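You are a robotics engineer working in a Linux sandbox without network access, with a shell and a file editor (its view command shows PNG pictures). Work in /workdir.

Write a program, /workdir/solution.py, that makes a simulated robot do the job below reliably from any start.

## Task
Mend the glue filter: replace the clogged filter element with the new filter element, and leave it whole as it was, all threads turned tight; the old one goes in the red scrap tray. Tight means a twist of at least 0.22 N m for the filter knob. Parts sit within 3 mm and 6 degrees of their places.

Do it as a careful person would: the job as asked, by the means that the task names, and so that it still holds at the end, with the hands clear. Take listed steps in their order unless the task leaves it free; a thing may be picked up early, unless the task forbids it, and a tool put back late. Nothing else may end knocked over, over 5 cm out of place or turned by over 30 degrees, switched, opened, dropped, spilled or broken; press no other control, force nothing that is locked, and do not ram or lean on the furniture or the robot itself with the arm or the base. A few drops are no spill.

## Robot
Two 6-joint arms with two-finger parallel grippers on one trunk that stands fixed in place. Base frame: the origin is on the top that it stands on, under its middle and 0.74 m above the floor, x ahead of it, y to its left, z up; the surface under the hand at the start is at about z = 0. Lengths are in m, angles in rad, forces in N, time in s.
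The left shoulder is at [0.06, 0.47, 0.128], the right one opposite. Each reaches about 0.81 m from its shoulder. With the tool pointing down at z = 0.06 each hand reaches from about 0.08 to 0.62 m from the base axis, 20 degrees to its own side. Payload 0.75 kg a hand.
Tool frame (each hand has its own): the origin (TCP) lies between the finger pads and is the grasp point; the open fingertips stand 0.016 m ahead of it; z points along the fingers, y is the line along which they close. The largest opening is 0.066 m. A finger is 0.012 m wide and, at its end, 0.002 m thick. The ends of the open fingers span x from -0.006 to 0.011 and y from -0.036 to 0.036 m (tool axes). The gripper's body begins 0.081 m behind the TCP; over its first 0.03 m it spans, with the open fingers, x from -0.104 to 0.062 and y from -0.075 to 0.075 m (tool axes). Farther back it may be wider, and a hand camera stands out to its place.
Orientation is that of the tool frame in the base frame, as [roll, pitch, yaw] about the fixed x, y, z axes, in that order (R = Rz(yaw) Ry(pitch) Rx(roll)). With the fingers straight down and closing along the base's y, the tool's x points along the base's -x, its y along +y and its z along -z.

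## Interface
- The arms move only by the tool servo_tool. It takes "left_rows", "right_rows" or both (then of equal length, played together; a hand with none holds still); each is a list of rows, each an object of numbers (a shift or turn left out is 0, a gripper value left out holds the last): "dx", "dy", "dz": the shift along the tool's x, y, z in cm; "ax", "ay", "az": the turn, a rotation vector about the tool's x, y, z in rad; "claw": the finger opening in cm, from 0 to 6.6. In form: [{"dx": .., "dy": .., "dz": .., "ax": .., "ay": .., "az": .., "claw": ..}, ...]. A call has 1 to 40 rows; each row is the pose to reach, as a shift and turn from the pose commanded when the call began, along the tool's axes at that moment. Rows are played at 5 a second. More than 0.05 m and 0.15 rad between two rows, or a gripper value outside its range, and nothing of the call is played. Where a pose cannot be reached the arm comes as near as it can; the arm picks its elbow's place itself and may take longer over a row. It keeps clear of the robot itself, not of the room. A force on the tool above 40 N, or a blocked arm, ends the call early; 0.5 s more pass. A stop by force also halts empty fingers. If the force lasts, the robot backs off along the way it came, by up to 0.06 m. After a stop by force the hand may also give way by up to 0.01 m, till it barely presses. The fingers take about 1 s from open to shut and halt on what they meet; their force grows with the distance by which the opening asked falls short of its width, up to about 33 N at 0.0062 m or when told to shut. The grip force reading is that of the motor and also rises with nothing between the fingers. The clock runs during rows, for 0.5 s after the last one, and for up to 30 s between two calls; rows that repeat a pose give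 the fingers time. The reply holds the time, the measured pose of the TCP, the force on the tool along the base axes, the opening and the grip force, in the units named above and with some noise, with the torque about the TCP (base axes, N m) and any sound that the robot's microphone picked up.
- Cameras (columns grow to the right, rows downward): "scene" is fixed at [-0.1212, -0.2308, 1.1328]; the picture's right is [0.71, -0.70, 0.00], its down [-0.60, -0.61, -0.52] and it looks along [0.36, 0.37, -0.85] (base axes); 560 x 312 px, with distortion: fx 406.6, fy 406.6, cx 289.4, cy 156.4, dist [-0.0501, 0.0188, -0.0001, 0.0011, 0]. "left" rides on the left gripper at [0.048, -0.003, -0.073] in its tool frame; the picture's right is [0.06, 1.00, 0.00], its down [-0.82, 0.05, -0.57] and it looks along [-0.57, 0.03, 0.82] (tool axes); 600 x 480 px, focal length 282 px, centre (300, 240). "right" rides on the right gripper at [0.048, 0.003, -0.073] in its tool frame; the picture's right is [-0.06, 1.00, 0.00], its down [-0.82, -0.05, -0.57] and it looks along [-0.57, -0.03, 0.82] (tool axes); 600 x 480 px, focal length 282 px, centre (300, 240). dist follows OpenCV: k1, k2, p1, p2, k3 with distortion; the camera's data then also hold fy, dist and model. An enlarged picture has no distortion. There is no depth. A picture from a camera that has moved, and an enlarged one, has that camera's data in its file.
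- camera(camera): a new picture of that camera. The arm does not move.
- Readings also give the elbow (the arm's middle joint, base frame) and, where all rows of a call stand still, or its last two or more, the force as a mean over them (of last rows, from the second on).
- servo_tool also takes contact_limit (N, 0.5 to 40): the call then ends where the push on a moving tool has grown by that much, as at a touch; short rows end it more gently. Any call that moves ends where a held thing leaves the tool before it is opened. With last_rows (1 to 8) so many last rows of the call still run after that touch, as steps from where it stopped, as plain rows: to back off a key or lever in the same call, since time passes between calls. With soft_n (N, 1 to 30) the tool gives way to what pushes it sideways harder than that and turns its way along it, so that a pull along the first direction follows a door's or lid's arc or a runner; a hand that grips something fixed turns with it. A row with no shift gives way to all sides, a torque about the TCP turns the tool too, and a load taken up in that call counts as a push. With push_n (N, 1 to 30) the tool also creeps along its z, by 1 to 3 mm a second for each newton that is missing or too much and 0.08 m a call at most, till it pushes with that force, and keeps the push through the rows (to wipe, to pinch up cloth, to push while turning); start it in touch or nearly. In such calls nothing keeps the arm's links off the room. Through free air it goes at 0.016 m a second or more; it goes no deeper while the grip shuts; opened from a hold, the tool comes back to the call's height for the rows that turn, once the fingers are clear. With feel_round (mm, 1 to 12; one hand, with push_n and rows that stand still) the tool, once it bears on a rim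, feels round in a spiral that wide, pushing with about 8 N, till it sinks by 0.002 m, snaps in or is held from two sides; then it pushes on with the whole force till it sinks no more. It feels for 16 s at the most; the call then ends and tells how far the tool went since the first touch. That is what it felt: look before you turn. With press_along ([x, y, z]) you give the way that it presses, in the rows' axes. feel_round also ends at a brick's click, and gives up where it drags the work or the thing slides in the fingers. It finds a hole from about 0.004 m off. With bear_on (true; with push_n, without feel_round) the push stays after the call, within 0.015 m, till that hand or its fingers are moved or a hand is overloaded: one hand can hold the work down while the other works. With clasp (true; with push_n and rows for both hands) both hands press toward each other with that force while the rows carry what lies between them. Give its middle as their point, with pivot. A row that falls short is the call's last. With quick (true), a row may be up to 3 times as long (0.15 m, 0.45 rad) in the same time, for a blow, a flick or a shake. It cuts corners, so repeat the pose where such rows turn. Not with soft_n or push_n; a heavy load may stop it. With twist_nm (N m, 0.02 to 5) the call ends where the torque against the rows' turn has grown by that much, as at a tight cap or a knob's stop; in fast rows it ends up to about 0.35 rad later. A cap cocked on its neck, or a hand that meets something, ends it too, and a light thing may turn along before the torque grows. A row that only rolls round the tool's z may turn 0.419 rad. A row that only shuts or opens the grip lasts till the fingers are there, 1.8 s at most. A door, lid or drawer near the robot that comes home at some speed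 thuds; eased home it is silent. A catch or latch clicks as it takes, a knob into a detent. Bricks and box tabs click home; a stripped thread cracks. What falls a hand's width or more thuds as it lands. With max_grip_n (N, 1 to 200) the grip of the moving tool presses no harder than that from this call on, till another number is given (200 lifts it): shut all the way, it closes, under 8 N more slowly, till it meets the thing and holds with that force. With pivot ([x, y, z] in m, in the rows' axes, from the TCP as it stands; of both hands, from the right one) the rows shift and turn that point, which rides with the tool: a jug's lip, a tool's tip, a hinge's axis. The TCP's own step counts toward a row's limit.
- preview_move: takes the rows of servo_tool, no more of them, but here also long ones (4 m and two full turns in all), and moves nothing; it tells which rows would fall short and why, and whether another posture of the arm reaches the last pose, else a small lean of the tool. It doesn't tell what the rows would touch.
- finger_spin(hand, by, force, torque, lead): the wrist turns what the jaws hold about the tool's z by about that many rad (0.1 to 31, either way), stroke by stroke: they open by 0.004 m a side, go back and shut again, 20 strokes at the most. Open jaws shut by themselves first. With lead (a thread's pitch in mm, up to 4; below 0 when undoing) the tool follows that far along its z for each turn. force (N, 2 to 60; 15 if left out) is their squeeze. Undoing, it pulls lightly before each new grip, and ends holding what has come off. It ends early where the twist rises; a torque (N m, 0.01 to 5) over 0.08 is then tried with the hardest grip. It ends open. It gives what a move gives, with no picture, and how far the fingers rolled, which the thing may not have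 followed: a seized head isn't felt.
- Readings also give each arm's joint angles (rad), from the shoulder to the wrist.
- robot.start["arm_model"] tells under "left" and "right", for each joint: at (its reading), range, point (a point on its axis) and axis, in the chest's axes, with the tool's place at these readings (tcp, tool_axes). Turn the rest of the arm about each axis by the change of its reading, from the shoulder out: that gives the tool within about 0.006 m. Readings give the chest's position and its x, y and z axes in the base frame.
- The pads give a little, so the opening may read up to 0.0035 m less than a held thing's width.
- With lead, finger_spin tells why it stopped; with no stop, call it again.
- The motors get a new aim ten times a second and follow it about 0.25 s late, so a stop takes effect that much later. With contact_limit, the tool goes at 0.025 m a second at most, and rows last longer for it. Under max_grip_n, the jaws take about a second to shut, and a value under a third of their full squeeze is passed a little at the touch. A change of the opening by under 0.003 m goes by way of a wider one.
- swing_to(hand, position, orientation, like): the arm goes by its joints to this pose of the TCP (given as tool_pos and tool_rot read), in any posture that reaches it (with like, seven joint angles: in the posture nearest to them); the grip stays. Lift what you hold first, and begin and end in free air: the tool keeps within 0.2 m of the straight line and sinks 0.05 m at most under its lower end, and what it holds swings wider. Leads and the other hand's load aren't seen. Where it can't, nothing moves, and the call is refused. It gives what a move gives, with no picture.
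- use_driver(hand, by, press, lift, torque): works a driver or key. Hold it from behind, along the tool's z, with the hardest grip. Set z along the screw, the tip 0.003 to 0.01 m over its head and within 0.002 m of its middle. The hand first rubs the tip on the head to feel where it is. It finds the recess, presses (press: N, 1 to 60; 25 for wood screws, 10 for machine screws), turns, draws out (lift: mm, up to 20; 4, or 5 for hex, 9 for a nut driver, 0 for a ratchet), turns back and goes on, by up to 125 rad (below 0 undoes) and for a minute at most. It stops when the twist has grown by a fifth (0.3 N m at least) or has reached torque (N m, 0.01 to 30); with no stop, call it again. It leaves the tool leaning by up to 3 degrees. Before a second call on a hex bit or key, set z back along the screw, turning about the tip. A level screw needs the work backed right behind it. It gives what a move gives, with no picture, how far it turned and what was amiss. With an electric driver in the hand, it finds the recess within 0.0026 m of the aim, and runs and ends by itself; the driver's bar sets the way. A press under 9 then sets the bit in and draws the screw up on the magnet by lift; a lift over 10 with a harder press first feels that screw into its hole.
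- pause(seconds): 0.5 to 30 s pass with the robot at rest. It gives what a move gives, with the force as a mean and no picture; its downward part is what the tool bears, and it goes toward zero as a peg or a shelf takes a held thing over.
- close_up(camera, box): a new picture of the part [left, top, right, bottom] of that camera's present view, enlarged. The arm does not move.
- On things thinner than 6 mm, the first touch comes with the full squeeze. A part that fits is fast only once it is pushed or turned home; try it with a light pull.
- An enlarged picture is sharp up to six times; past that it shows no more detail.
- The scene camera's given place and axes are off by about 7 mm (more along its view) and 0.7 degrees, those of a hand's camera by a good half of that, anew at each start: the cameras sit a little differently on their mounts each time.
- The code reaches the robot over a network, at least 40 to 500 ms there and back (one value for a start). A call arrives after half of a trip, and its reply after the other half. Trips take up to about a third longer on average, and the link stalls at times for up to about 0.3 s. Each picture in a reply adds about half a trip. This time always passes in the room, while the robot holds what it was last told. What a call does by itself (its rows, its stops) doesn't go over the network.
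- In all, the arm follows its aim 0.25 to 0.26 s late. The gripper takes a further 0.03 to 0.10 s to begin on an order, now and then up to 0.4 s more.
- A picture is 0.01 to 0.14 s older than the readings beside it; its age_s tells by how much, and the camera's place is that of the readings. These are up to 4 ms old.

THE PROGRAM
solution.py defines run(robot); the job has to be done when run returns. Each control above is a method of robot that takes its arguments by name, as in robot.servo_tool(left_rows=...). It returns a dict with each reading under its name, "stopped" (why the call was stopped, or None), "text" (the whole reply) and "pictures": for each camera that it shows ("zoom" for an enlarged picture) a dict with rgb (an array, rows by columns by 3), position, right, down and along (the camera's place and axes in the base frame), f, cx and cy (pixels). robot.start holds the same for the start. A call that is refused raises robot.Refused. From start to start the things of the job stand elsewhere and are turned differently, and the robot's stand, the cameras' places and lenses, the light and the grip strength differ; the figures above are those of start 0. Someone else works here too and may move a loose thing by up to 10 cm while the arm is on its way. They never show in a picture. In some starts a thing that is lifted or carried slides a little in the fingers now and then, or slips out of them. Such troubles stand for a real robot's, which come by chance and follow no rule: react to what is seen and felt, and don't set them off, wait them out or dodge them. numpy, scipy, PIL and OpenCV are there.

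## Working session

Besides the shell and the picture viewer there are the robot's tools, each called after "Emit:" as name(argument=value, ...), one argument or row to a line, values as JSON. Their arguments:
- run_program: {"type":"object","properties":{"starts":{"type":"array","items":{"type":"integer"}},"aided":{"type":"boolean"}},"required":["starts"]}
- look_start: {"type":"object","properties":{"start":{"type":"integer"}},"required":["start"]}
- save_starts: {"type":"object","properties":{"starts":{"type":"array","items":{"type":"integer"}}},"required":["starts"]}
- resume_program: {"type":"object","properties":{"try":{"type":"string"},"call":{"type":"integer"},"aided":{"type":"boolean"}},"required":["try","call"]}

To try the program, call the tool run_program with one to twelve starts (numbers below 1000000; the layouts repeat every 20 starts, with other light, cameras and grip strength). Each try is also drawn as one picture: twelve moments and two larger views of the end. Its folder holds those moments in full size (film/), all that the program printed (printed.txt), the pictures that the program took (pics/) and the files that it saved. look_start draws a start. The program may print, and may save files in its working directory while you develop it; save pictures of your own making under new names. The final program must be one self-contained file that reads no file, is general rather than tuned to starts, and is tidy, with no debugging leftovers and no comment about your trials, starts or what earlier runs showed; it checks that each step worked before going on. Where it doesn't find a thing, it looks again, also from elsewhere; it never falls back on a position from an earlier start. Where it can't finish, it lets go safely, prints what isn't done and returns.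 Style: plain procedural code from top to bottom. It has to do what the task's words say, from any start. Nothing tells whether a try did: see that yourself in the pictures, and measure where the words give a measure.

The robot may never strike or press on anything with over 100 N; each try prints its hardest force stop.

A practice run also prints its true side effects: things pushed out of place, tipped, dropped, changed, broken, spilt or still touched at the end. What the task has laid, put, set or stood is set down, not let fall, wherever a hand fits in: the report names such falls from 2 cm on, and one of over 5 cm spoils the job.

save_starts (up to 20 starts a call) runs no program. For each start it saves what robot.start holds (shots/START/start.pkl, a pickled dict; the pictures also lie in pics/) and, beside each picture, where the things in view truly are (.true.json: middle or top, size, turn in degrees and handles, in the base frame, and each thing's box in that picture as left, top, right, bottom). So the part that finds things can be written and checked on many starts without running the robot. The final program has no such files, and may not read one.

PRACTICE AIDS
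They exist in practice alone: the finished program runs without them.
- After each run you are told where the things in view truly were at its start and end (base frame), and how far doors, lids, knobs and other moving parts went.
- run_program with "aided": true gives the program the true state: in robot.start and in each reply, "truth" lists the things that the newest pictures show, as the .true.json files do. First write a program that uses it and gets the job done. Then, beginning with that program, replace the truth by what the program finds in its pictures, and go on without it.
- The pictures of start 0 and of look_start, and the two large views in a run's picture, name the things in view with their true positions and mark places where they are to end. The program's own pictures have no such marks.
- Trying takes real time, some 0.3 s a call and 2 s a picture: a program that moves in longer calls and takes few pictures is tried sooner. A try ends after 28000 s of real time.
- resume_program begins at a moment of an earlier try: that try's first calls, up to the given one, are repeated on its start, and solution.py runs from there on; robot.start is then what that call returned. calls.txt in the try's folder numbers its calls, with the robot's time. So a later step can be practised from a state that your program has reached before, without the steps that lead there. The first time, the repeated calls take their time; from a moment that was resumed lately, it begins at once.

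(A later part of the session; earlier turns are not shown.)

```bash
cd /workdir; cat src/20_vision.py src/30_room.py
```

```text
# ---------------------------------------------------------------- pictures

def table_colour(rgb):
    pixels = rgb[::4, ::4].reshape(-1, 3).astype(float)
    pixels = pixels[np.ptp(pixels, axis=1) < 0.3 * pixels.max(axis=1)]
    return np.median(pixels[pixels.sum(axis=1) >= np.percentile(pixels.sum(axis=1), 60)], axis=0)


def ring(middle, radius, count):
    return middle + radius * np.array([level(angle) for angle in np.arange(count) * 2 * np.pi / count])


def lens_of(picture):
    return {"f": picture["f"], "centre": np.array([picture["cx"], picture["cy"]]) - 0.5,
            "size": np.array(picture["rgb"].shape[1::-1])}


def view_of(picture, white):
    """A picture without distortion, in which the bare table is white, with its camera."""
    view, rgb = lens_of(picture), np.ascontiguousarray(picture["rgb"])
    if "dist" in picture:
        given, wanted = (np.array([[view["f"], 0, view["centre"][0]], [0, fy, view["centre"][1]], [0, 0, 1]])
                         for fy in (picture.get("fy", view["f"]), view["f"]))
        rgb = cv2.undistort(rgb, given, np.array(picture["dist"], float), None, wanted)
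    return dict(view, image=(rgb / white).astype(np.float32), white=white, tints={},
                eye=np.array(picture["position"]), axes=picture_axes(picture))


def place_camera(arm, view):
    """Put a hand's view where the calibration says that it was taken."""
    place, axes, _ = true_forward(arm, view["q"])
    view["tool"] = place, axes
    view["eye"] = place + axes @ (arm["mount"][0] + arm["cal"][SHIFT])
    view["axes"] = axes @ turn(arm["cal"][TURN]) @ arm["mount"][1]
    return view


def box_around(view, points):
    """The box of a picture's own proportions that holds these points."""
    size = view["size"]
    pixels = np.clip(project(view, np.array(points)), 0, size)
    low, high = pixels.min(axis=0), pixels.max(axis=0)
    half = size / 2 * np.clip(np.max((high - low) / size), 0.2, 1.0)
    middle = np.clip((low + high) / 2, half, size - half)
    return np.round(np.r_[middle - half, middle + half]).astype(int).tolist()


def hand_view(arm, points=None):
    """A new picture from the hand's camera, enlarged round the points if any are given."""
    robot, side = arm["robot"], arm["side"]
    if points is None:
        picture = robot.camera(camera=side)["pictures"][side]
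    else:
        box = box_around(place_camera(arm, dict(arm["lens"], q=arm["q"])), points)
        picture = robot.close_up(camera=side, box=box)["pictures"]["zoom"]
    return hand_view_of(arm, picture)


def hand_view_of(arm, picture):
    view = view_of(picture, arm["white"])
    axes = view["axes"] @ arm["mount"][1].T
    view["q"] = inverse(arm, view["eye"] - axes @ arm["mount"][0], axes, arm["q"], forward)[0]
    view["opening"] = arm["opening"]
    keep(arm, picture, view)
    return place_camera(arm, view)


def scene_view(world, points=None):
    """A new picture from the scene camera, enlarged round the points if any are given."""
    robot, first = world["robot"], world["scene"]
    if points is None:
        picture = robot.camera(camera="scene")["pictures"]["scene"]
    else:
        picture = robot.close_up(camera="scene", box=box_around(first, points))["pictures"]["zoom"]
    return dict(view_of(picture, first["white"]), eye=first["eye"])


def project(view, points):
    local = (points - view["eye"]) @ view["axes"]
    return view["centre"] + view["f"] * local[..., :2] / np.maximum(local[..., 2:], 1e-3)


def on_plane(view, pixel, z):
    ray = view["axes"] @ np.r_[(pixel - view["centre"]) / view["f"], 1.0]
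    return view["eye"] + ray * (z - view["eye"][2]) / min(ray[2], -0.05)


def scale_at(view, points):
    """Pixels to the metre."""
    return view["f"] / np.maximum((points - view["eye"]) @ view["axes"][:, 2], 1e-3)


def sample(image, pixels, outside=0.0):
    pixels = np.clip(pixels, -9, 9999).astype(np.float32)
    if not pixels.size:
        return np.zeros(pixels.shape[:-1] + image.shape[2:])
    return cv2.remap(image, pixels[..., 0], pixels[..., 1], cv2.INTER_LINEAR, borderValue=(outside,) * 3)


def ramp(value, low, high):
    return np.clip((value - low) / (high - low), 0.0, 1.0)


def lead(a, b):
    return (a - b) / (a + b + 0.1)


def tint(view, colour):
    """For each pixel, from 0 to 1, how much it looks like that colour."""
    if not view["tints"]:
        r, g, b = cv2.split(cv2.GaussianBlur(view["image"], (0, 0), 0.6))
        most, least = np.maximum.reduce([r, g, b]), np.minimum.reduce([r, g, b])
        grey, blue = ramp(lead(most, least), 0.3, 0.2), lead(b, r) * ramp(lead(b, g), -0.01, 0.02)
        dull = ramp(r, 0.7, 0.55) * ramp(lead(r, b), -0.08, -0.03) * ramp(lead(r, g), 0.40, 0.33)
        view["tints"] = {"blue": 0.6 * ramp(blue, 0.035, 0.07) + 0.4 * ramp(blue, 0.15, 0.25),
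                         "lit blue": ramp(blue, 0.035, 0.07) * (b > 0.22),
                         "brass": ramp(lead(g, b), 0.12, 0.25) * (r > g),
                         "green": ramp(lead(g, np.maximum(r, b)), 0.07, 0.17),
                         "red": ramp(lead(r, g), 0.2, 0.32),
                         "dark": ramp(most, 0.55, 0.4) * grey,
                         "brown": dull * np.maximum(0.55 * ramp(b, 0.55, 0.4), ramp(lead(r, b), 0.025, 0.055)),
                         "table": ramp(least, 0.55, 0.7) * ramp(lead(most, least), 0.12, 0.07)}
    return view["tints"][colour]


def unblocked(view):
    """For each pixel, 1 unless a finger fills it."""
    if "open" not in view:
        view["open"] = np.ones(view["image"].shape[:2], np.float32)
        for side in (-1, 1) if "tool" in view else ():
            corners = np.array([(-0.003, -0.0007, 0.0165), (0.009, -0.0007, 0.0165), (-0.034, 0.008, -0.07),
                                (0.022, 0.028, -0.044), (0.024, 0.1, -0.044), (-0.034, 0.2, -0.07)])
            corners[:, 1] = side * (corners[:, 1] + view["opening"] / 2)
            pixels = project(view, view["tool"][0] + corners @ view["tool"][1].T)
            cv2.fillConvexPoly(view["open"], cv2.convexHull(np.round(pixels).astype(np.int32)), 0.0)
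    return view["open"]


def from_above(view, image, middle, reach, cell):
    """A square of the level plane through middle, redrawn from above with x down the rows, and its points."""
    steps = np.arange(-round(reach / cell), round(reach / cell) + 1) * cell
    points = middle + np.stack(np.meshgrid(steps, steps, [0.0], indexing="ij"), axis=-1)[:, :, 0]
    return sample(image, project(view, points)), points


# ---------------------------------------------------------------- outlines

def covered(points, eye, cylinder, behind):
    """Which points a cylinder hides from the eye or, with behind, also backs; all in the cylinder's own axes."""
    radius, low, high, _ = cylinder
    rays = eye - points
    ends = np.sort((np.array([[low + BEVEL], [high - BEVEL]]) - points[:, 2]) / (rays[:, 2] + 1e-9), axis=0)
    first = ends[0] if behind else np.maximum(ends[0], 0.0)
    nearest = -np.sum(points[:, :2] * rays[:, :2], axis=1) / (np.sum(rays[:, :2] ** 2, axis=1) + 1e-12)
    spots = points[:, :2] + np.clip(nearest, first, ends[1])[:, None] * rays[:, :2]
    return (first < ends[1]) & (np.linalg.norm(spots, axis=1) < radius)


def circle(radius, z, way):
    """Edge marks (point, tangent, outward) round a rim, way being the outward direction as (radial, axial)."""
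    angles = np.linspace(0, 2 * np.pi, int(np.clip(4000 * radius, 28, 90)), endpoint=False)
    radial = np.stack([np.cos(angles), np.sin(angles), 0 * angles], axis=1)
    return np.stack([radius * radial + z * UP, np.cross(UP, radial), way[0] * radial + way[1] * UP], axis=1)


def outline(view, part, foot, axis):
    """Edge marks of a part against what lies behind it, counted from its foot."""
    sideways = unit(np.cross(axis, view["eye"] - foot) + 1e-9)
    frame = np.array([np.cross(sideways, axis), sideways, axis])
    eye, marks = frame @ (view["eye"] - foot), []
    for cylinder in part["shape"]:
        radius, low, high, colour = cylinder
        if colour is None:
            continue
        own = []
        for z, way in ((low + BEVEL, -1.0), (high - BEVEL, 1.0)):
            rim = circle(radius, z, (1.0, way))
            own.extend(rim[(rim[:, 0, 0] * eye[0] > radius ** 2) != (way * (eye[2] - z) > 0)])
        for side in (-1, 1) if eye[0] > 1.3 * radius else ():
            radial = level(side * np.arccos(radius / eye[0]))
            own.extend((radius * radial + z * UP, UP, radial) for z in np.arange(low + 0.002, high - 0.001, 0.003))
        own = np.array(own).reshape(-1, 3, 3)
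        for other in part["shape"]:
            if other is not cylinder:
                own = own[~covered(own[:, 0], eye, other, other[3] == colour)]
        marks.extend(own)
    marks = np.array(marks).reshape(-1, 3, 3) @ frame
    if "tool" in view and len(marks):
        points = foot + marks[:, 0]
        in_front = np.abs((points - view["tool"][0]) @ view["tool"][1][:, 1]) < view["opening"] / 2 + 0.001
        seen = sample(unblocked(view), project(view, points)[None], 1.0)[0] > 0.5
        marks = marks[seen | (in_front & (colour_of(part) not in ("dark", "brown")))]
    return marks


def height(part):
    return part["shape"][-1][2]


def radius_of(part):
    return max(cylinder[0] for cylinder in part["shape"])


def colour_of(part):
    return part["shape"][-1][3]


def normals_of(view, marks, origin):
    """The marks' pixels and outward normals in the picture."""
    pixels = project(view, origin + marks[:, 0])
    along, out = (project(view, origin + marks[:, 0] + 1e-4 * marks[:, k]) - pixels for k in (1, 2))
    normals = unit(along[:, ::-1] * [1, -1])
    return pixels, normals * np.where(np.sum(normals * out, axis=1) < 0, -1.0, 1.0)[:, None]


def lattice(reach, step, ways):
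    """All shifts up to reach along each of the ways."""
    steps = np.arange(-round(reach / step), round(reach / step) + 1) * step
    return np.array(list(itertools.product(steps, repeat=len(ways)))) @ np.array(ways)


def best_shift(view, marks, origin, colour, shifts, slack):
    """The shift with which the marks best have the colour inside them and not outside, and its score up to 1."""
    if len(marks) < 12:
        return 0.0, np.zeros(3)
    normals = normals_of(view, marks, origin)[1]
    normals = normals * np.maximum(slack * scale_at(view, origin + marks[:, 0]), 1.0)[:, None]
    pixels = project(view, origin + marks[:, 0] + shifts[:, None])
    inside, outside = sample(tint(view, colour), pixels - normals), sample(tint(view, colour), pixels + normals, 1.0)
    scores = np.mean(inside * (1.0 - outside), axis=1)
    good = scores >= scores.max() - 0.02
    return float(scores.max()), shifts[good].mean(axis=0) if np.ptp(shifts[good], axis=0).max() < 6 * slack \
        else shifts[scores.argmax()]


def find_edges(view, marks, origin, colour, reach):
    """Look up to reach across each mark for the colour's edge: which were found, their pixels, and their normals
    in metres to the pixel."""
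    pixels, normals = normals_of(view, marks, origin)
    scales = scale_at(view, origin + marks[:, 0])
    steps = np.linspace(-1.5, 1.5, 49)
    offsets = steps * np.maximum(reach * scales, 2.0)[:, None]
    lines = pixels[:, None] + offsets[..., None] * normals[:, None]
    sideways = normals[:, None, ::-1] * [1, -1]
    profile = sum(sample(view["image"], lines + k * sideways, np.nan) for k in (-1, 0, 1)) / 3
    profile = cv2.blur(np.nan_to_num(profile), (3, 1))
    jump = np.linalg.norm(profile[:, 4:] - profile[:, :-4], axis=2)
    inside, outside = (sample(tint(view, colour), lines[:, 2:-2] + k * normals[:, None]) for k in (-3, 3))
    merit = jump * inside * (1.3 - outside) * np.exp(-0.5 * steps[2:-2] ** 2)
    rows, peak = np.arange(len(marks)), np.argmax(merit[:, 4:-4], axis=1) + 4
    around = peak[:, None] + np.arange(-4, 5)
    weights = np.maximum(jump[rows[:, None], around] - 0.6 * jump[rows, peak][:, None], 0.0) + 1e-9
    offset = np.sum(weights * offsets[rows[:, None], around + 2], axis=1) / weights.sum(axis=1)
    within = np.all((lines >= 1) & (lines <= np.array(view["image"].shape[1::-1]) - 2), axis=(1, 2))
    found = within & (jump[rows, peak] > 0.05) & (inside[rows, peak] > 0.5)
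    return found, (pixels + offset[:, None] * normals)[found], (normals / scales[:, None])[found]


def edge_misses(view, points, pixels, normals, reach):
    """How far, in metres, points lie off their edges, with strays counting less."""
    misses = np.sum((project(view, points) - pixels) * normals, axis=1)
    return misses / (1.0 + (4.0 * misses / reach) ** 2) ** 0.3


def fit(view, part, foot, axis, spread, reaches=(0.003, 0.0015, 0.0008)):
    """Refine a part's foot and axis on its edges; spread is the doubt sideways, in height and in tilt.
    Also gives the share of its outline that is borne out. A glossy flank may mirror the table, so there the top
    rim alone counts for much."""
    spread, state = np.array(spread)[[0, 0, 1, 2, 2, 2]], np.zeros(6)
    half, rough = height(part) / 2 * axis, part.get("rough", 0.0003)

    def pose(x):
        return foot + half + x[:3] - turn(x[3:]) @ half, turn(x[3:])

    for reach in np.maximum(reaches, 2.6 * rough):
        origin, rot = pose(state)
        marks = outline(view, part, origin, rot @ axis)
        if len(marks) < 12:
            return foot, axis, 0.0
        found, pixels, normals = find_edges(view, marks, origin, colour_of(part), reach)
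        points = marks[found, 0] @ rot

        def misses(x):
            origin, rot = pose(x)
            return np.r_[edge_misses(view, origin + points @ rot.T, pixels, normals, reach) / rough, x / spread]

        result = least_squares(misses, state, x_scale=spread, max_nfev=15)
        state = result.x
    found[found] = np.abs(result.fun[:-6]) < 1.1
    rim = part.get("glossy", False) & (np.abs(marks[:, 0] @ rot @ axis - part["shape"][0][2]) < 0.0008)
    origin, rot = pose(state)
    return origin, rot @ axis, max(found.mean(), 0.7 * found[rim].sum() / max(rim.sum(), 45))


def patches(view, part, z):
    """Where patches of a part's colour and about its size would be, if they were at height z."""
    mask = (tint(view, colour_of(part)) * unblocked(view) > 0.7).astype(np.uint8)
    _, _, stats, centres = cv2.connectedComponentsWithStats(mask)
    radius, found = radius_of(part), []
    for area, centre in zip(stats[1:, 4], centres[1:]):
        middle = on_plane(view, centre, z)
        size = area / scale_at(view, middle) ** 2
        if 0.5 * radius ** 2 < size < 8 * radius * (radius + height(part)) and apart(middle, np.zeros(3)) < 0.7:
            found.append(middle)
    return found


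def sightings(view, part, z=0.0, axes=(UP,)):
    """Where a part may be in a picture, resting at height z with one of the axes: (score, foot, axis), best first."""
    slack, found = max(0.0015, 0.07 * radius_of(part)), []
    for axis in axes:
        middle = 0.6 * height(part) * axis
        for patch in patches(view, part, z - span_of(part, axis)[0] + middle[2]):
            foot = patch - middle
            for reach, step in ((0.008 + 0.6 * height(part), 2 * slack), (3 * slack, slack / 2)):
                score, shift = best_shift(view, outline(view, part, foot, axis), foot, colour_of(part),
                                          lattice(reach, step, np.eye(3)[:2]), max(slack, step))
                foot = foot + shift
            found.append((score, foot, axis))
    return sorted(found, key=lambda sighting: -sighting[0])


def tray_in(view, near, reach):
    """The middle of the largest patch of red that is about as wide as the tray, and its score up to 1."""
    cell = 0.004
    seen = unblocked(view) * (1.0 - tint(view, "brown") * (1.0 - tint(view, "red")))
    red, points = from_above(view, tint(view, "red") * seen, np.r_[near[:2], TRAY_RIM / 2], reach + 0.12, cell)
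    seen = from_above(view, seen, np.r_[near[:2], TRAY_RIM / 2], reach + 0.12, cell)[0]
    distance = cell * np.hypot(*np.mgrid[-30:31, -30:31])
    shares = []
    for kernel in (distance < 0.062, (distance > 0.08) & (distance < 0.11)):
        kernel = (kernel / kernel.sum()).astype(np.float32)
        shares.append(cv2.filter2D(red, -1, kernel, borderType=cv2.BORDER_CONSTANT) /
                      (cv2.filter2D(seen, -1, kernel, borderType=cv2.BORDER_CONSTANT) + 0.1))
    scores = shares[0] - shares[1]
    return float(scores.max()), np.r_[points[scores > scores.max() - 0.05].mean(axis=0)[:2], TRAY_FLOOR]


# ---------------------------------------------------------------- keeping clear

CRUISE, LOOKOUT, STRIP = 0.12, 0.285, 0.23


def middle_of(part):
    return part["foot"] + part["axis"] * height(part) / 2


def span_of(part, axis):
    """How far below and above its foot a part reaches when it has this axis."""
    ends = [z * axis[2] + side * radius * np.hypot(*axis[:2])
            for radius, low, high, _ in part["shape"] for z in (low, high) for side in (-1, 1)]
    return min(ends), max(ends)


def floor_under(world, place):
    """The height of what a loose part would rest on here."""
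    along, across, _ = np.abs((place - world["site"]) @ turn(UP * world["yaw"]))
    tops = [top for length, width, top in (BLOCK, PLATE) if along < length and across < width]
    return max(tops + [TRAY_FLOOR * (apart(place, world["tray"]) < 0.055)])


def robot_feet(world):
    """The feet of the pole and of both arms, as upright cylinders (x, y, radius, top)."""
    return np.array([(0.0, 0.0, 0.047, 0.09)] + [(*arm["base"][:2], 0.11, 0.12) for arm in world["arms"]])


def obstacles(world, without=()):
    """All that stands about, as upright cylinders."""
    x, y, _ = site = world["site"]
    things = list(robot_feet(world))
    if "filter" not in without:
        things += [(x, y, 0.015, ROD_TOP), (x, y, 0.052, 0.043)]
        things += [(*(site + way * 0.045 * level(world["yaw"]))[:2], 0.055, 0.03) for way in (-1, 1)]
    if "tray" not in without:
        things.append((*world["tray"][:2], 0.095, TRAY_RIM))
    for name, part in world["parts"].items():
        if name not in without and part["state"] not in ("held", "missing"):
            radius = np.hypot(radius_of(part), height(part) / 2 * np.hypot(*part["axis"][:2]))
            things.append((*middle_of(part)[:2], radius, part["foot"][2] + span_of(part, part["axis"])[1]))
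    return np.array(things)


def hand_points(opening, held=None):
    """Points on the fingers, the gripper's body and what it holds, in the tool's axes."""
    points = [(x, y, -0.081) for x in np.linspace(-0.104, 0.062, 9) for y in np.linspace(-0.075, 0.075, 8)]
    points += [(x, y, -0.058) for x in (0.04, 0.07) for y in (-0.02, 0.02)]
    points += [(x, y, z) for x in (-0.05, 0.05) for y in (-0.04, 0.04) for z in (-0.14, -0.2, -0.26)]
    for up, side in itertools.product(np.arange(0.0, 0.09, 0.015), (-1, 1)):
        points += [(x, side * (opening / 2 + out), FINGERTIP[2] - up)
                   for x in (-0.004 - 0.36 * up, 0.009 + 0.2 * up) for out in (0.0, 0.003 + 0.5 * up)]
    if held is not None:
        across = unit(np.cross(held["axis"], [0.0, 1.0, 0.0])) * radius_of(held["part"])
        disc = [np.zeros(3)] + [turn(held["axis"] * angle) @ across for angle in np.arange(12) * np.pi / 6]
        points += [held["foot"] + held["axis"] * z + spot for z in np.linspace(0, height(held["part"]), 4) for spot in disc]
    return np.array(points)


def body_height(points, place, axes):
    """How far the gripper's body is above the table."""
    return float(place[2] + np.min(points[points[:, 2] < -0.055] @ axes[2]))


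def pole_gap(points, place, axes):
    """How far the hand is from the robot's leaning camera pole."""
    x, y, z = (place + points @ axes.T).T
    return float(np.min(np.hypot(x + 0.3 * np.maximum(z - 0.07, 0.0), y)) - 0.022)


def clearance(things, points, place, axes):
    """The least distance from the hand to the things, to the pole and, counted double as it is better known,
    from its body to the table."""
    x, y, z = (place + points @ axes.T).T[:, :, None]
    gaps = np.maximum(np.hypot(x - things[:, 0], y - things[:, 1]) - things[:, 2], z - things[:, 3])
    return float(min(gaps.min(), pole_gap(points, place, axes), 2 * body_height(points, place, axes)))


def overreach(arm, points, place, axes, strip=STRIP):
    """How far the hand strays from the strip of table along the robot, out to where tall things may stand unseen."""
    x, _, z = (place + points @ axes.T).T
    return float(max(np.max(np.abs(x - arm["base"][0]) - strip - 0.5 * z), 0.0))


def track(arm, start, end, shares):
    """Points on the straight way between two places, or on an arc if that would pass close to the arm's base."""
    line = start + shares[:, None] * (end - start)
    radii = [apart(point, arm["base"]) for point in line]
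    if min(radii) < min(radii[0], radii[-1], 0.2) - 0.02:
        angles = bearing(arm, start) + shares * (bearing(arm, end) - bearing(arm, start))
        radii = radii[0] + shares * (radii[-1] - radii[0])
        line[:, :2] = arm["base"][:2] + radii[:, None] * np.column_stack([np.cos(angles), np.sin(angles)])
    return line


def taut(values):
    """The values as a string drawn taut over them would run."""
    string = np.array(values, float)
    for a, b in itertools.combinations(range(len(values)), 2):
        string[a:b + 1] = np.maximum(string[a:b + 1], np.linspace(values[a], values[b], b - a + 1))
    return string


def route_to(arm, world, place, axes, points):
    """Poses on a way that bends round the pole and rises over whatever stands about. Away from its ends it also
    keeps above anything that may have been moved there."""
    start, change = tool_pose(arm), posture(arm, place, axes)[0] - arm["q"]
    shares = np.linspace(0, 1, int(max(np.linalg.norm(place - start[0]) / 0.02, np.abs(change).max() / 0.1)) + 2)
    line, turns = track(arm, start[0], place, shares), [true_forward(arm, arm["q"] + s * change)[1] for s in shares]
    aside, things = np.sign(arm["base"] * [0, 1, 0]), obstacles(world)
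    bends = [next((bend for bend in np.arange(0.0, 0.15, 0.005) if pole_gap(points, p + bend * aside, r) > 0.008), 0.0)
             for p, r in zip(line, turns)]
    line += np.outer(taut(bends), aside)
    heights = []
    for p, r in zip(line, turns):
        floor = min(CRUISE, 3 * apart(p, start[0]), 3 * apart(p, place)) - np.min(p[2] + points @ r[2])
        lifts = np.arange(max(floor, 0.0), LOOKOUT - p[2], 0.004)
        heights.append(p[2] + next((lift for lift in lifts if clearance(things, points, p + lift * UP, r) > 0.012), 0.0))
    line[:, 2] = taut(heights)
    route = [start]
    for pose in list(zip(line, turns)) + [(place, axes)]:
        route += between(route[-1], pose, 0.025)
    return route[1:]


def travel(arm, world, place, axes, claw=None):
    points = hand_points(max(arm["opening"], claw or 0.0), arm["held"])
    path = joint_path(arm, route_to(arm, world, place, axes, points))
    if np.abs(np.diff([arm["q"]] + path + [posture(arm, place, axes)[0]], axis=0)).max() > 0.25:
        raise RuntimeError("the %s arm has no smooth way to where it is needed" % arm["side"])
    arm["resting"] = False
    if not follow(arm, path, claw) or np.linalg.norm(tool_pose(arm)[0] - place) > 0.03:
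        raise RuntimeError("the %s arm did not get through (%s)" % (arm["side"], arm["stopped"]))


def rise_clear(arm, world):
    """Raise a hand, with what it holds, straight up above the things round it."""
    place, axes = tool_pose(arm)
    lowest = np.min(place[2] + hand_points(arm["opening"], arm["held"]) @ axes[2])
    top = ROD_TOP + 0.035 if apart(place, world["site"]) < 0.06 else CRUISE
    if lowest < top:
        move(arm, place + (top - lowest) * UP, step=0.008, free=False)


def rest(arm, world):
    travel(arm, world, np.r_[arm["base"][:2] + [0.22, 0.0], LOOKOUT], pointing_down(0.0))
    arm["resting"] = True


def make_way(arm, world):
    """Put the other arm out of this one's way."""
    for other in world["arms"]:
        if other is not arm and not other["resting"]:
            rest(other, world)
```

```bash
cd /workdir; cat src/40_calib.py src/50_find.py
```

```text
# ---------------------------------------------------------------- calibrating an arm on the filter

# Views of the filter: how far the tool stands back from it, how high, how far turned, how far leaning.
CALIBRATION_VIEWS = [(0.14, 0.22, 0.0, 0.0), (0.19, 0.11, 0.35, 0.3), (0.20, 0.12, -0.3, -0.05),
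                     (0.07, 0.21, -1.1, 0.0), (0.05, 0.215, 0.0, -0.25), (0.07, 0.21, 1.1, 0.0),
                     (0.01, 0.205, 0.0, 0.0), (0.0, 0.185, 0.0, 0.0)]
WHOLE_FILTER = {"name": "filter", "shape": [(0.012, 0.104, 0.109, None), (0.019, 0.109, 0.131, None),
                                            (0.008, 0.095, 0.104, None), PARTS["housing"]["shape"][0]]}


def finger_marks(opening):
    """Edge marks along the tips and flanks of both fingers, in the tool's axes."""
    near, far = np.array([0.0078, opening / 2 - 0.0001, 0.0158]), np.array([-0.0021, opening / 2 - 0.0001, 0.0158])
    edges = [(far, near - far, [0, -1, 1]), (far, np.array([-0.361, 0.101, -1.0]) * 0.02, [-1, -1, 0]),
             (near + [0, 0.0018, 0], np.array([0.199, 0.441, -1.0]) * 0.012, [1, 0, 1])]
    marks = np.array([(start + share * run, unit(run), out) for start, run, out in edges
                      for share in np.linspace(0.12, 0.88, 8)])
    return np.concatenate([marks, marks * [1, -1, 1]])


def measure_fingers(arm, view, reach):
    place, axes = place_camera(arm, view)["tool"]
    marks, shift = finger_marks(view["opening"]) @ axes.T, np.zeros(3)
    if reach > 0.002:
        shift = best_shift(view, marks, place, "dark", lattice(0.012, 0.001, axes.T), 0.0008)[1]
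    found, pixels, normals = find_edges(view, marks, place + shift, "dark", reach / 2)
    view["marks"] = [("tool", marks[found, 0] @ axes, pixels, normals, 0.0004)]


def screw_marks(arm, view, site, turns):
    """The base plate's screws, each a dark socket in a bright head, tried at these turns of the plate."""
    cell = 0.0004
    grey, points = from_above(view, view["image"].mean(axis=2), site + SCREWS[0, 2] * UP, 0.09, cell)
    light = cv2.GaussianBlur(np.log(grey + 0.1), (0, 0), 1.2)
    head = np.sort([np.roll(light, np.round(shift[:2]).astype(int), (0, 1)) for shift in ring(0.0, 8, 12)], axis=0)[1]
    sockets = np.maximum(head - light, 0.0) * sample(unblocked(view), project(view, points))
    widened = cv2.dilate(sockets, np.ones((21, 21), np.uint8))
    cells = [np.round((SCREWS @ turn(UP * yaw).T)[:, :2] / cell).astype(int) + len(grey) // 2 for yaw in turns]
    best = int(np.argmax([np.minimum(widened[tuple(spots.T)], 0.5).sum() for spots in cells]))
    screws, pixels = [], []
    for screw, (row, column) in zip(SCREWS, cells[best]):
        if widened[row, column] > 0.25:
            near = sockets[row - 10:row + 11, column - 10:column + 11]
            row, column = np.unravel_index(near.argmax(), near.shape) + np.array([row - 10, column - 10])
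            patch = np.s_[row - 6:row + 7, column - 6:column + 7]
            weights = np.maximum(light[patch].min() + 0.5 * near.max() - light[patch], 0.0)[..., None]
            screws.append(screw)
            pixels.append(project(view, np.sum(weights * points[patch], axis=(0, 1)) / weights.sum()))
    normals = np.tile(np.eye(2), (len(screws), 1)) / scale_at(view, site)
    return turns[best], ("plate", np.repeat(screws, 2, axis=0).reshape(-1, 3),
                         np.repeat(pixels, 2, axis=0).reshape(-1, 2), normals, 0.00025)


def measure_filter(arm, view, site, reach):
    place_camera(arm, view)
    foot, shift = site + PARTS["housing"]["seat"] * UP, np.zeros(3)
    marks = outline(view, WHOLE_FILTER, foot, UP)
    if reach > 0.004:
        shift = best_shift(view, marks, foot, "blue", lattice(0.06, 0.002, np.eye(3)[:2]), 0.003)[1]
    found, pixels, normals = find_edges(view, marks, foot + shift, "blue", reach)
    view["marks"] = [("stack", marks[found, 0] + foot - site, pixels, normals, 0.0016)]
    if reach < 0.004:
        knob = PARTS["knob"]
        marks = circle(KNOB_HOLE, knob["seat"] + height(knob), (-1.0, 0.0))
        found, pixels, normals = find_edges(view, marks, site, "dark", reach)
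        view["marks"].append(("stack", marks[found, 0], pixels, normals, 0.0008))
        known = arm["cal"][YAW] != 0.0
        yaw, screws = screw_marks(arm, view, site, [arm["cal"][YAW]] if known else np.arange(0.01, np.pi, 0.02))
        if known or len(screws[1]) >= 4:
            arm["cal"][YAW] = yaw
            view["marks"].append(screws)


def solve_calibration(arm, views, site, reach):
    """Fit the calibration to all marks; gives the share of them that it explains."""
    def misses(cal):
        arm["cal"], every = cal.copy(), [np.r_[cal[:YAW] / CAL_SPREAD[:YAW], (cal[YAW] - yaw) / CAL_SPREAD[YAW]]]
        for view in views:
            frames = {"tool": place_camera(arm, view)["tool"], "stack": (site, np.eye(3)),
                      "plate": (site, turn(UP * cal[YAW]))}
            for frame, points, pixels, normals, doubt in view["marks"]:
                origin, rot = frames[frame]
                every.append(edge_misses(view, origin + points @ rot.T, pixels, normals, reach) / doubt)
        return np.concatenate(every)

    yaw = arm["cal"][YAW]
    rests = misses(least_squares(misses, arm["cal"], x_scale=CAL_SPREAD, max_nfev=8).x)
    return float(np.mean(np.abs(rests) < 1.0))


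def set_up_camera(arm, site):
    """With the arm at rest, note the camera's mount, and take its white from the bare table round the filter."""
    read(arm, arm["robot"].pause(seconds=0.5))
    picture = arm["robot"].camera(camera=arm["side"])["pictures"][arm["side"]]
    note_mount(arm, picture)
    view = hand_view_of(arm, picture)
    pixels = project(view, np.vstack([ring(site, radius, 36) for radius in (0.09, 0.11, 0.13)]))[None]
    colours = sample(view["image"], pixels)[sample(unblocked(view), pixels) > 0.5]
    brighter = colours[colours.sum(axis=1) >= np.median(colours.sum(axis=1))]
    arm["white"] = 1.05 * view["white"] * np.median(brighter, axis=0)
    print("white", view["white"], arm["white"])


def calibrate(arm, world):
    """Learn where the hand and its camera truly are, from the fingers and from the filter seen from several sides."""
    site, views, arm["cal"] = world["site"], [], np.zeros(len(CAL_SPREAD))
    corners = np.vstack([ring(site, 0.095, 8), ring(site + 0.166 * UP, 0.035, 8)])
    for back, z, swing, lean in CALIBRATION_VIEWS:
        heading = bearing(arm, site) + swing
        place, axes = site - back * level(heading) + z * UP, pointing_down(heading, lean)
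        if not reaches(arm, place, axes) or clearance(obstacles(world), hand_points(WIDEST), place, axes) < 0.015:
            continue
        travel(arm, world, place, axes, WIDEST)
        if not views:
            set_up_camera(arm, site)
            place, axes = tool_pose(arm)
            fingers = hand_view(arm, [place + axes @ [0.0, side * 0.05, 0.01] for side in (-1, 1)])
            for reach in (0.004, 0.002):
                measure_fingers(arm, fingers, reach)
                solve_calibration(arm, [fingers], site, reach)
        views.append(hand_view(arm, corners if views else None))
        for reach in (0.006, 0.003, 0.002):
            measure_filter(arm, views[-1], site, reach)
            solve_calibration(arm, [fingers] + views, site, 2 * reach)
    for reach in (0.002, 0.001):
        measure_fingers(arm, fingers, reach)
        for view in views:
            measure_filter(arm, view, site, reach)
        share = solve_calibration(arm, [fingers] + views, site, reach)
    print(arm["side"], "cal", np.round(arm["cal"] * 1000, 1), share, len(views))
    return share > 0.8 and len(views) >= 4


# ---------------------------------------------------------------- finding things

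def see(arm, part, foot, axis, spread, ways, reach=0.008, view=None):
    """Look closely at a part that should be within reach of this place, along the ways: its foot, its axis,
    and the share of its outline that is borne out."""
    margins = (radius_of(part) + reach) * np.vstack([np.eye(3), -np.eye(3)])
    view = view or hand_view(arm, np.vstack([foot + margins, foot + axis * height(part) + margins]))
    shifts = lattice(reach, 0.001, ways)
    shift = best_shift(view, outline(view, part, foot, axis), foot, colour_of(part), shifts, 0.0015)[1]
    found = fit(view, part, foot + shift, axis, spread)
    note(arm, part, foot, axis, found)
    return found


def take_stock(world, view):
    """Note where a picture shows the loose parts, which may have been moved since they were last seen."""
    parts, found = world["parts"].values(), []
    for part in parts:
        if is_standing(part):
            found += [(score, dict(part, foot=foot * [1, 1, 0])) for score, foot, _ in sightings(view, part)
                      if score > 0.5 and apart(foot, part["foot"]) < 0.15]
    noted = []
    for score, seen in sorted(found, key=lambda sighting: -sighting[0]):
        others = [other for other in parts if other["name"] != seen["name"] and other["state"] not in ("held", "missing")]
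        if seen["name"] not in noted and all(apart(middle_of(seen), middle_of(other)) > 0.02 for other in others):
            print("  stock", seen["name"], round(score, 2), np.round(seen["foot"] * 1000), np.round(1000 * apart(seen["foot"], world["parts"][seen["name"]]["foot"]), 1))
            world["parts"][seen["name"]].update(seen, state="on table")
            noted.append(seen["name"])
    return noted


def stand_over(arm, world, place, short=0.02):
    """Bring a hand to where its camera sees a place on the table from well above and at least so far short of it,
    without straying far ahead of the robot or behind it."""
    heading = bearing(arm, place)
    for back, lean in itertools.product(np.arange(short, 0.5, 0.03), (0.0, 0.3)):
        spot = np.r_[place[:2], LOOKOUT] - (back + LOOKOUT * lean) * level(heading)
        axes = pointing_down(heading, lean)
        if apart(spot, arm["base"]) < 0.2:
            spot = np.r_[arm["base"][:2], LOOKOUT] + 0.2 * level(heading)
        room = clearance(obstacles(world), hand_points(WIDEST), spot, axes)
        if room > 0.03 and abs(spot[0] - arm["base"][0]) < STRIP and reaches(arm, spot, axes):
            make_way(arm, world)
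            travel(arm, world, spot, axes, None if arm["held"] else WIDEST)
            break
    return arm


def nearest_arm(world, place):
    return min(world["arms"], key=lambda arm: apart(arm["base"], place))


def search(world, last):
    """Move the hands over a thing's last place and then all round there, giving each time the arm to look with."""
    for place in np.vstack([last, ring(last, 0.12, 6), ring(last, 0.26, 6)]) * [1, 1, 0]:
        yield stand_over(nearest_arm(world, place), world, place)


def note_pose(world, part, foot, axis):
    """Take over a pose that was seen; what is nearly upright, on the table or round the rod, is just that."""
    if axis[2] < 0 and part.get("reversible"):
        foot, axis = foot + height(part) * axis, -axis
    part.update(foot=foot, axis=axis)
    middle = middle_of(part)
    on_rod = apart(middle, world["site"]) < 0.015 and axis[2] > 0.9 and foot[2] > 0.028
    in_tray = apart(middle, world["tray"]) < 0.055 and part["name"] == "old element"
    part["state"] = "on rod" if on_rod else "in tray" if in_tray else "on table"
    if angle_between(axis, UP) < (0.06 if height(part) > 0.03 else 0.2):
        floor = floor_under(world, middle)
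        z = foot[2] if on_rod or foot[2] > floor + 0.005 else floor
        part.update(foot=np.r_[(world["site"] if on_rod else middle)[:2], z], axis=UP)


def is_standing(part):
    return part["state"] == "on table" and part["axis"][2] == 1.0 and part["foot"][2] == 0.0


def is_seated(part):
    return part["state"] == "on rod" and part["foot"][2] < part.get("rest", part["seat"]) + 0.0025


def find_on_rod(arm, world, part):
    """Whether the part is seen upright on the rod, on its seat or above it."""
    site = world["site"]
    corners = np.vstack([ring(site + z * UP, radius_of(part) + 0.006, 8)
                         for z in (part["seat"], max(part["seat"] + height(part), ROD_TOP) + 0.008)])
    reach = (ROD_TOP - part["seat"]) / 2 + 0.002
    foot, axis, share = see(arm, part, site + (ROD_TOP + part["seat"]) / 2 * UP, UP, (0.001, 0.003, 0.02), [UP], reach,
                            hand_view(arm, corners))
    if share > 0.45:
        note_pose(world, part, foot, axis)
    return share > 0.45


def right_way_round(view, part, foot, axis):
    """Housing and knob have much the same outline from both ends, but only one end has a boss."""
    (radius, low, high, _), body = sorted(part["shape"], key=lambda cylinder: cylinder[0])
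    boss, poses = np.vstack([ring(z * UP, 0.8 * radius, 12) for z in np.linspace(low, high, 4)[1:3]]), []
    for foot, axis in ((foot, axis), (foot + (body[1] + body[2]) * axis, -axis)):
        frame = tipping(axis)
        points = boss[~covered(boss, (view["eye"] - foot) @ frame, body, False)]
        pixels = project(view, foot + points @ frame.T)[None]
        poses.append((np.sum(sample(tint(view, part["boss"]), pixels) - 0.5), foot, axis))
    return max(poses, key=lambda pose: pose[0])[1:]


def likelihood(world, part, foot, axis):
    """How likely a part is to rest like this: most of all standing, and not at all in the air or in the place of
    another that looks like it."""
    middle, lowest = foot + axis * height(part) / 2, foot[2] + span_of(part, axis)[0]
    tops = [top for x, y, radius, top in obstacles(world) if apart(middle, (x, y)) < radius + radius_of(part)]
    alike = [other for other in world["parts"].values() if other is not part and other["state"] == "on table" and
             colour_of(other) in (colour_of(part), "dark" * (colour_of(part) == "brown"))]
    if not -0.006 < lowest < max(tops + [0.0]) + 0.012 or any(apart(middle, middle_of(o)) < 0.015 for o in alike):
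        return -1.0
    return (abs(lowest - floor_under(world, middle)) < 0.004) * (0.15 if abs(axis[2]) > 0.998 else 0.08)


def poses_near(arm, world, part, place, hints=()):
    """The poses in which an enlarged picture shows a part near this place, as (share of its whole outline that is
    seen, foot, axis), best first. Those that agree with the hints from another picture count for more."""
    view = hand_view(arm, place + (height(part) + radius_of(part)) * np.vstack([np.eye(3), -np.eye(3)]))
    axes = [UP] + [axis for tilt, count in ((0.2, 6), (0.9, 12), (np.pi / 2, 24), (2.2, 12), (np.pi, 1))
                   for axis in ring(np.cos(tilt) * UP, np.sin(tilt), count)]
    floor, level_spread, free_spread = floor_under(world, place), (0.01, 0.001, 0.005), (0.01, 0.01, 0.15)
    guesses = [(hint, free_spread) for hint in hints[:6]]
    guesses += [(guess, level_spread) for axis in (UP, -UP) for guess in sightings(view, part, floor, [axis])[:2]]
    for z, choice, count in ((0.0, axes, 6), (BLOCK[2], axes, 3), (part["seat"] + 0.015, axes[:7], 3)):
        guesses += [(guess, free_spread) for guess in sightings(view, part, z, choice)[:count]]
    found = [(0.0, 0.0, place, UP)]
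    for (_, foot, axis), spread in guesses:
        foot, axis, _ = fit(view, part, foot, axis, spread, (0.008, 0.004))
        if "boss" in part:
            foot, axis = right_way_round(view, part, foot, axis)
        foot, axis, share = fit(view, part, foot, axis, spread, (0.004, 0.002, 0.001))
        marks = outline(view, part, foot, axis)
        share *= len(marks) / len(outline({"eye": view["eye"]}, part, foot, axis))
        share = min(share, best_shift(view, marks, foot, colour_of(part), np.zeros((1, 3)), 0.003)[0])
        doubt = min([np.linalg.norm(foot - f) / 0.02 + angle_between(axis, a) / 0.3 for _, f, a in hints] + [1.0])
        score = share + likelihood(world, part, foot, axis) + 0.1 * (1.0 - doubt)
        print("    guess", np.round(foot * 1000), np.round(axis, 2), round(share, 2), round(score, 2))
        if score >= share:
            found.append((score, share, foot, axis))
    poses = [pose[1:] for pose in sorted(found, key=lambda pose: -pose[0])]
    note(arm, part, place, UP, poses[0][1:] + poses[0][:1])
    return poses


def places_to_try(view, world, part, last):
    """The nearest patches of a part's colour that are on the table, not beyond its edge."""
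    places = []
    for place in sorted(patches(view, part, height(part) / 2), key=lambda place: apart(place, last)):
        pixels = project(view, ring(place, radius_of(part) + height(part) / 2 + 0.02, 24))[None]
        known = min(apart(place, world["site"]), apart(place, world["tray"])) < 0.1
        if known or sample(tint(view, "table"), pixels).mean() > 0.3:
            places.append(place)
    return places[:4]


def find(world, part):
    """Look for a part in any pose: on the rod if it was near that, and in every patch of its colour. What is seen
    from one place has to be borne out from another, the more so if it is dark like the robot."""
    last, part["state"] = middle_of(part), "missing"
    enough = 0.75 if colour_of(part) == "dark" else 0.45
    if apart(last, world["site"]) < 0.04:
        arm = world["arms"][0]
        make_way(arm, world)
        travel(arm, world, world["site"] + (ROD_TOP + 0.07) * UP, pointing_down(bearing(arm, world["site"])), WIDEST)
        if find_on_rod(arm, world, part):
            return
    for arm in search(world, last):
        looks = [poses_near(arm, world, part, place) for place in places_to_try(hand_view(arm), world, part, last)]
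        for poses in sorted(looks, key=lambda poses: -poses[0][0]):
            share, foot, axis = poses[0]
            place, hints = foot + axis * height(part) / 2, [pose for pose in poses if pose[0] > 0.7 * enough]
            if share > 0.7 * enough:
                aslant = stand_over(nearest_arm(world, place), world, place, 0.06 + height(part))
                share, foot, axis = poses_near(aslant, world, part, place, hints)[0]
            if share > enough and np.linalg.norm(foot + axis * height(part) / 2 - place) < 0.03:
                return note_pose(world, part, foot, axis)
    raise RuntimeError("the %s is nowhere to be seen" % part["name"])


def find_tray(world):
    """Look for the tray; gives the arm that sees it."""
    for arm in search(world, world["tray"]):
        score, tray = tray_in(hand_view(arm), world["tray"], 0.4)
        print("  find tray", score, tray)
        if score > 0.6:
            world["tray"] = tray
            return arm
    raise RuntimeError("the tray is nowhere to be seen")


def find_at_start(world, part, z):
    """The foot of a part that rests at height z: from the scene camera, borne out by an enlarged picture,
    or else from the hands."""
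    for wide in (world["scene"], None):
        for _, foot, _ in sightings(wide or scene_view(world), part, z)[:3]:
            closer = sightings(scene_view(world, foot + lattice(0.12, 0.12, np.eye(3))), part, z)
            print("  start", part["name"], np.round(foot, 3), [(round(s, 2), np.round(f, 3)) for s, f, _ in closer[:3]])
            if closer and closer[0][0] > 0.45:
                return closer[0][1]
    for arm in search(world, world["site"]):
        for score, foot, _ in sightings(hand_view(arm), part, z):
            if score > 0.5:
                return foot
    raise RuntimeError("the %s is nowhere to be seen" % part["name"])


def bare_spots(views, middle):
    """Places round middle that have bare table for some way round them, as (x, y, how far)."""
    cell, bare = 0.004, 0
    for view in views:
        seen, points = from_above(view, tint(view, "table") * unblocked(view), middle * [1, 1, 0], 0.25, cell)
        bare |= cv2.erode(cv2.medianBlur((seen > 0.5).astype(np.uint8), 3), np.ones((5, 5), np.uint8))
    room = cv2.distanceTransform(np.pad(bare, 1), cv2.DIST_L2, 5)[1:-1, 1:-1] * cell
    return np.dstack([points[..., :2], room])[::3, ::3][room[::3, ::3] > 0.035]


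def make_world(robot):
    """All that is known of the room. Till the filter is found, the search starts ahead of the robot."""
    picture, ahead = robot.start["pictures"]["scene"], np.array([0.25, 0.0, 0.0])
    return {"robot": robot, "scene": view_of(picture, table_colour(picture["rgb"])),
            "arms": [make_arm(robot, side) for side in ("left", "right")],
            "site": ahead.copy(), "yaw": 0.0, "tray": ahead.copy(), "spots": np.zeros((0, 3)),
            "parts": {name: dict(part, name=name, foot=ahead.copy(), axis=UP, state="missing", fell=False,
                                 trying=[], failed=[])
                      for name, part in PARTS.items()}}


def survey(world):
    """Find the filter, the new element and the tray."""
    parts = world["parts"]
    world["site"] = find_at_start(world, WHOLE_FILTER, PARTS["housing"]["seat"]) * [1, 1, 0]
    for name in STACK:
        parts[name].update(foot=world["site"] + PARTS[name]["seat"] * UP, state="on rod")
    parts["new element"].update(foot=find_at_start(world, parts["new element"], 0.0), state="on table")
    score, world["tray"] = tray_in(world["scene"], world["site"], 0.6)
    print("  start tray", score, world["tray"])
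    if score < 0.4:
        find_tray(world)


def get_ready(world):
    """Calibrate both arms, the one nearer to the filter last, and find bare table between each and the filter."""
    world["arms"].sort(key=lambda arm: apart(arm["base"], world["site"]))
    for arm in world["arms"][::-1]:
        make_way(arm, world)
        if not calibrate(arm, world) and not calibrate(arm, world):
            raise RuntimeError("the %s arm could not be calibrated on the filter" % arm["side"])
        shift = arm["cal"][BASE] * [1, 1, 0]
        places = [world["site"], world["tray"], world["spots"], world["scene"]["eye"]]
        for place in places + [part["foot"] for part in world["parts"].values()]:
            place -= shift
        for other in world["arms"]:
            other["cal"][BASE] -= shift * other["cal"].any()
        world["yaw"] = arm["cal"][YAW]
        map_table(arm, world)


def map_table(arm, world):
    way = arm["base"] - world["site"]
    views = [hand_view(stand_over(arm, world, world["site"] + share * way)) for share in (0.25, 0.6)]
    world["spots"] = np.vstack([world["spots"], bare_spots(views, world["site"] + 0.5 * way)])
    score, tray = tray_in(views[-1], world["tray"], 0.08)
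    print("tray", world["tray"], tray, score, len(world["spots"]))
    if score > 0.75:
        world["tray"] = tray
```

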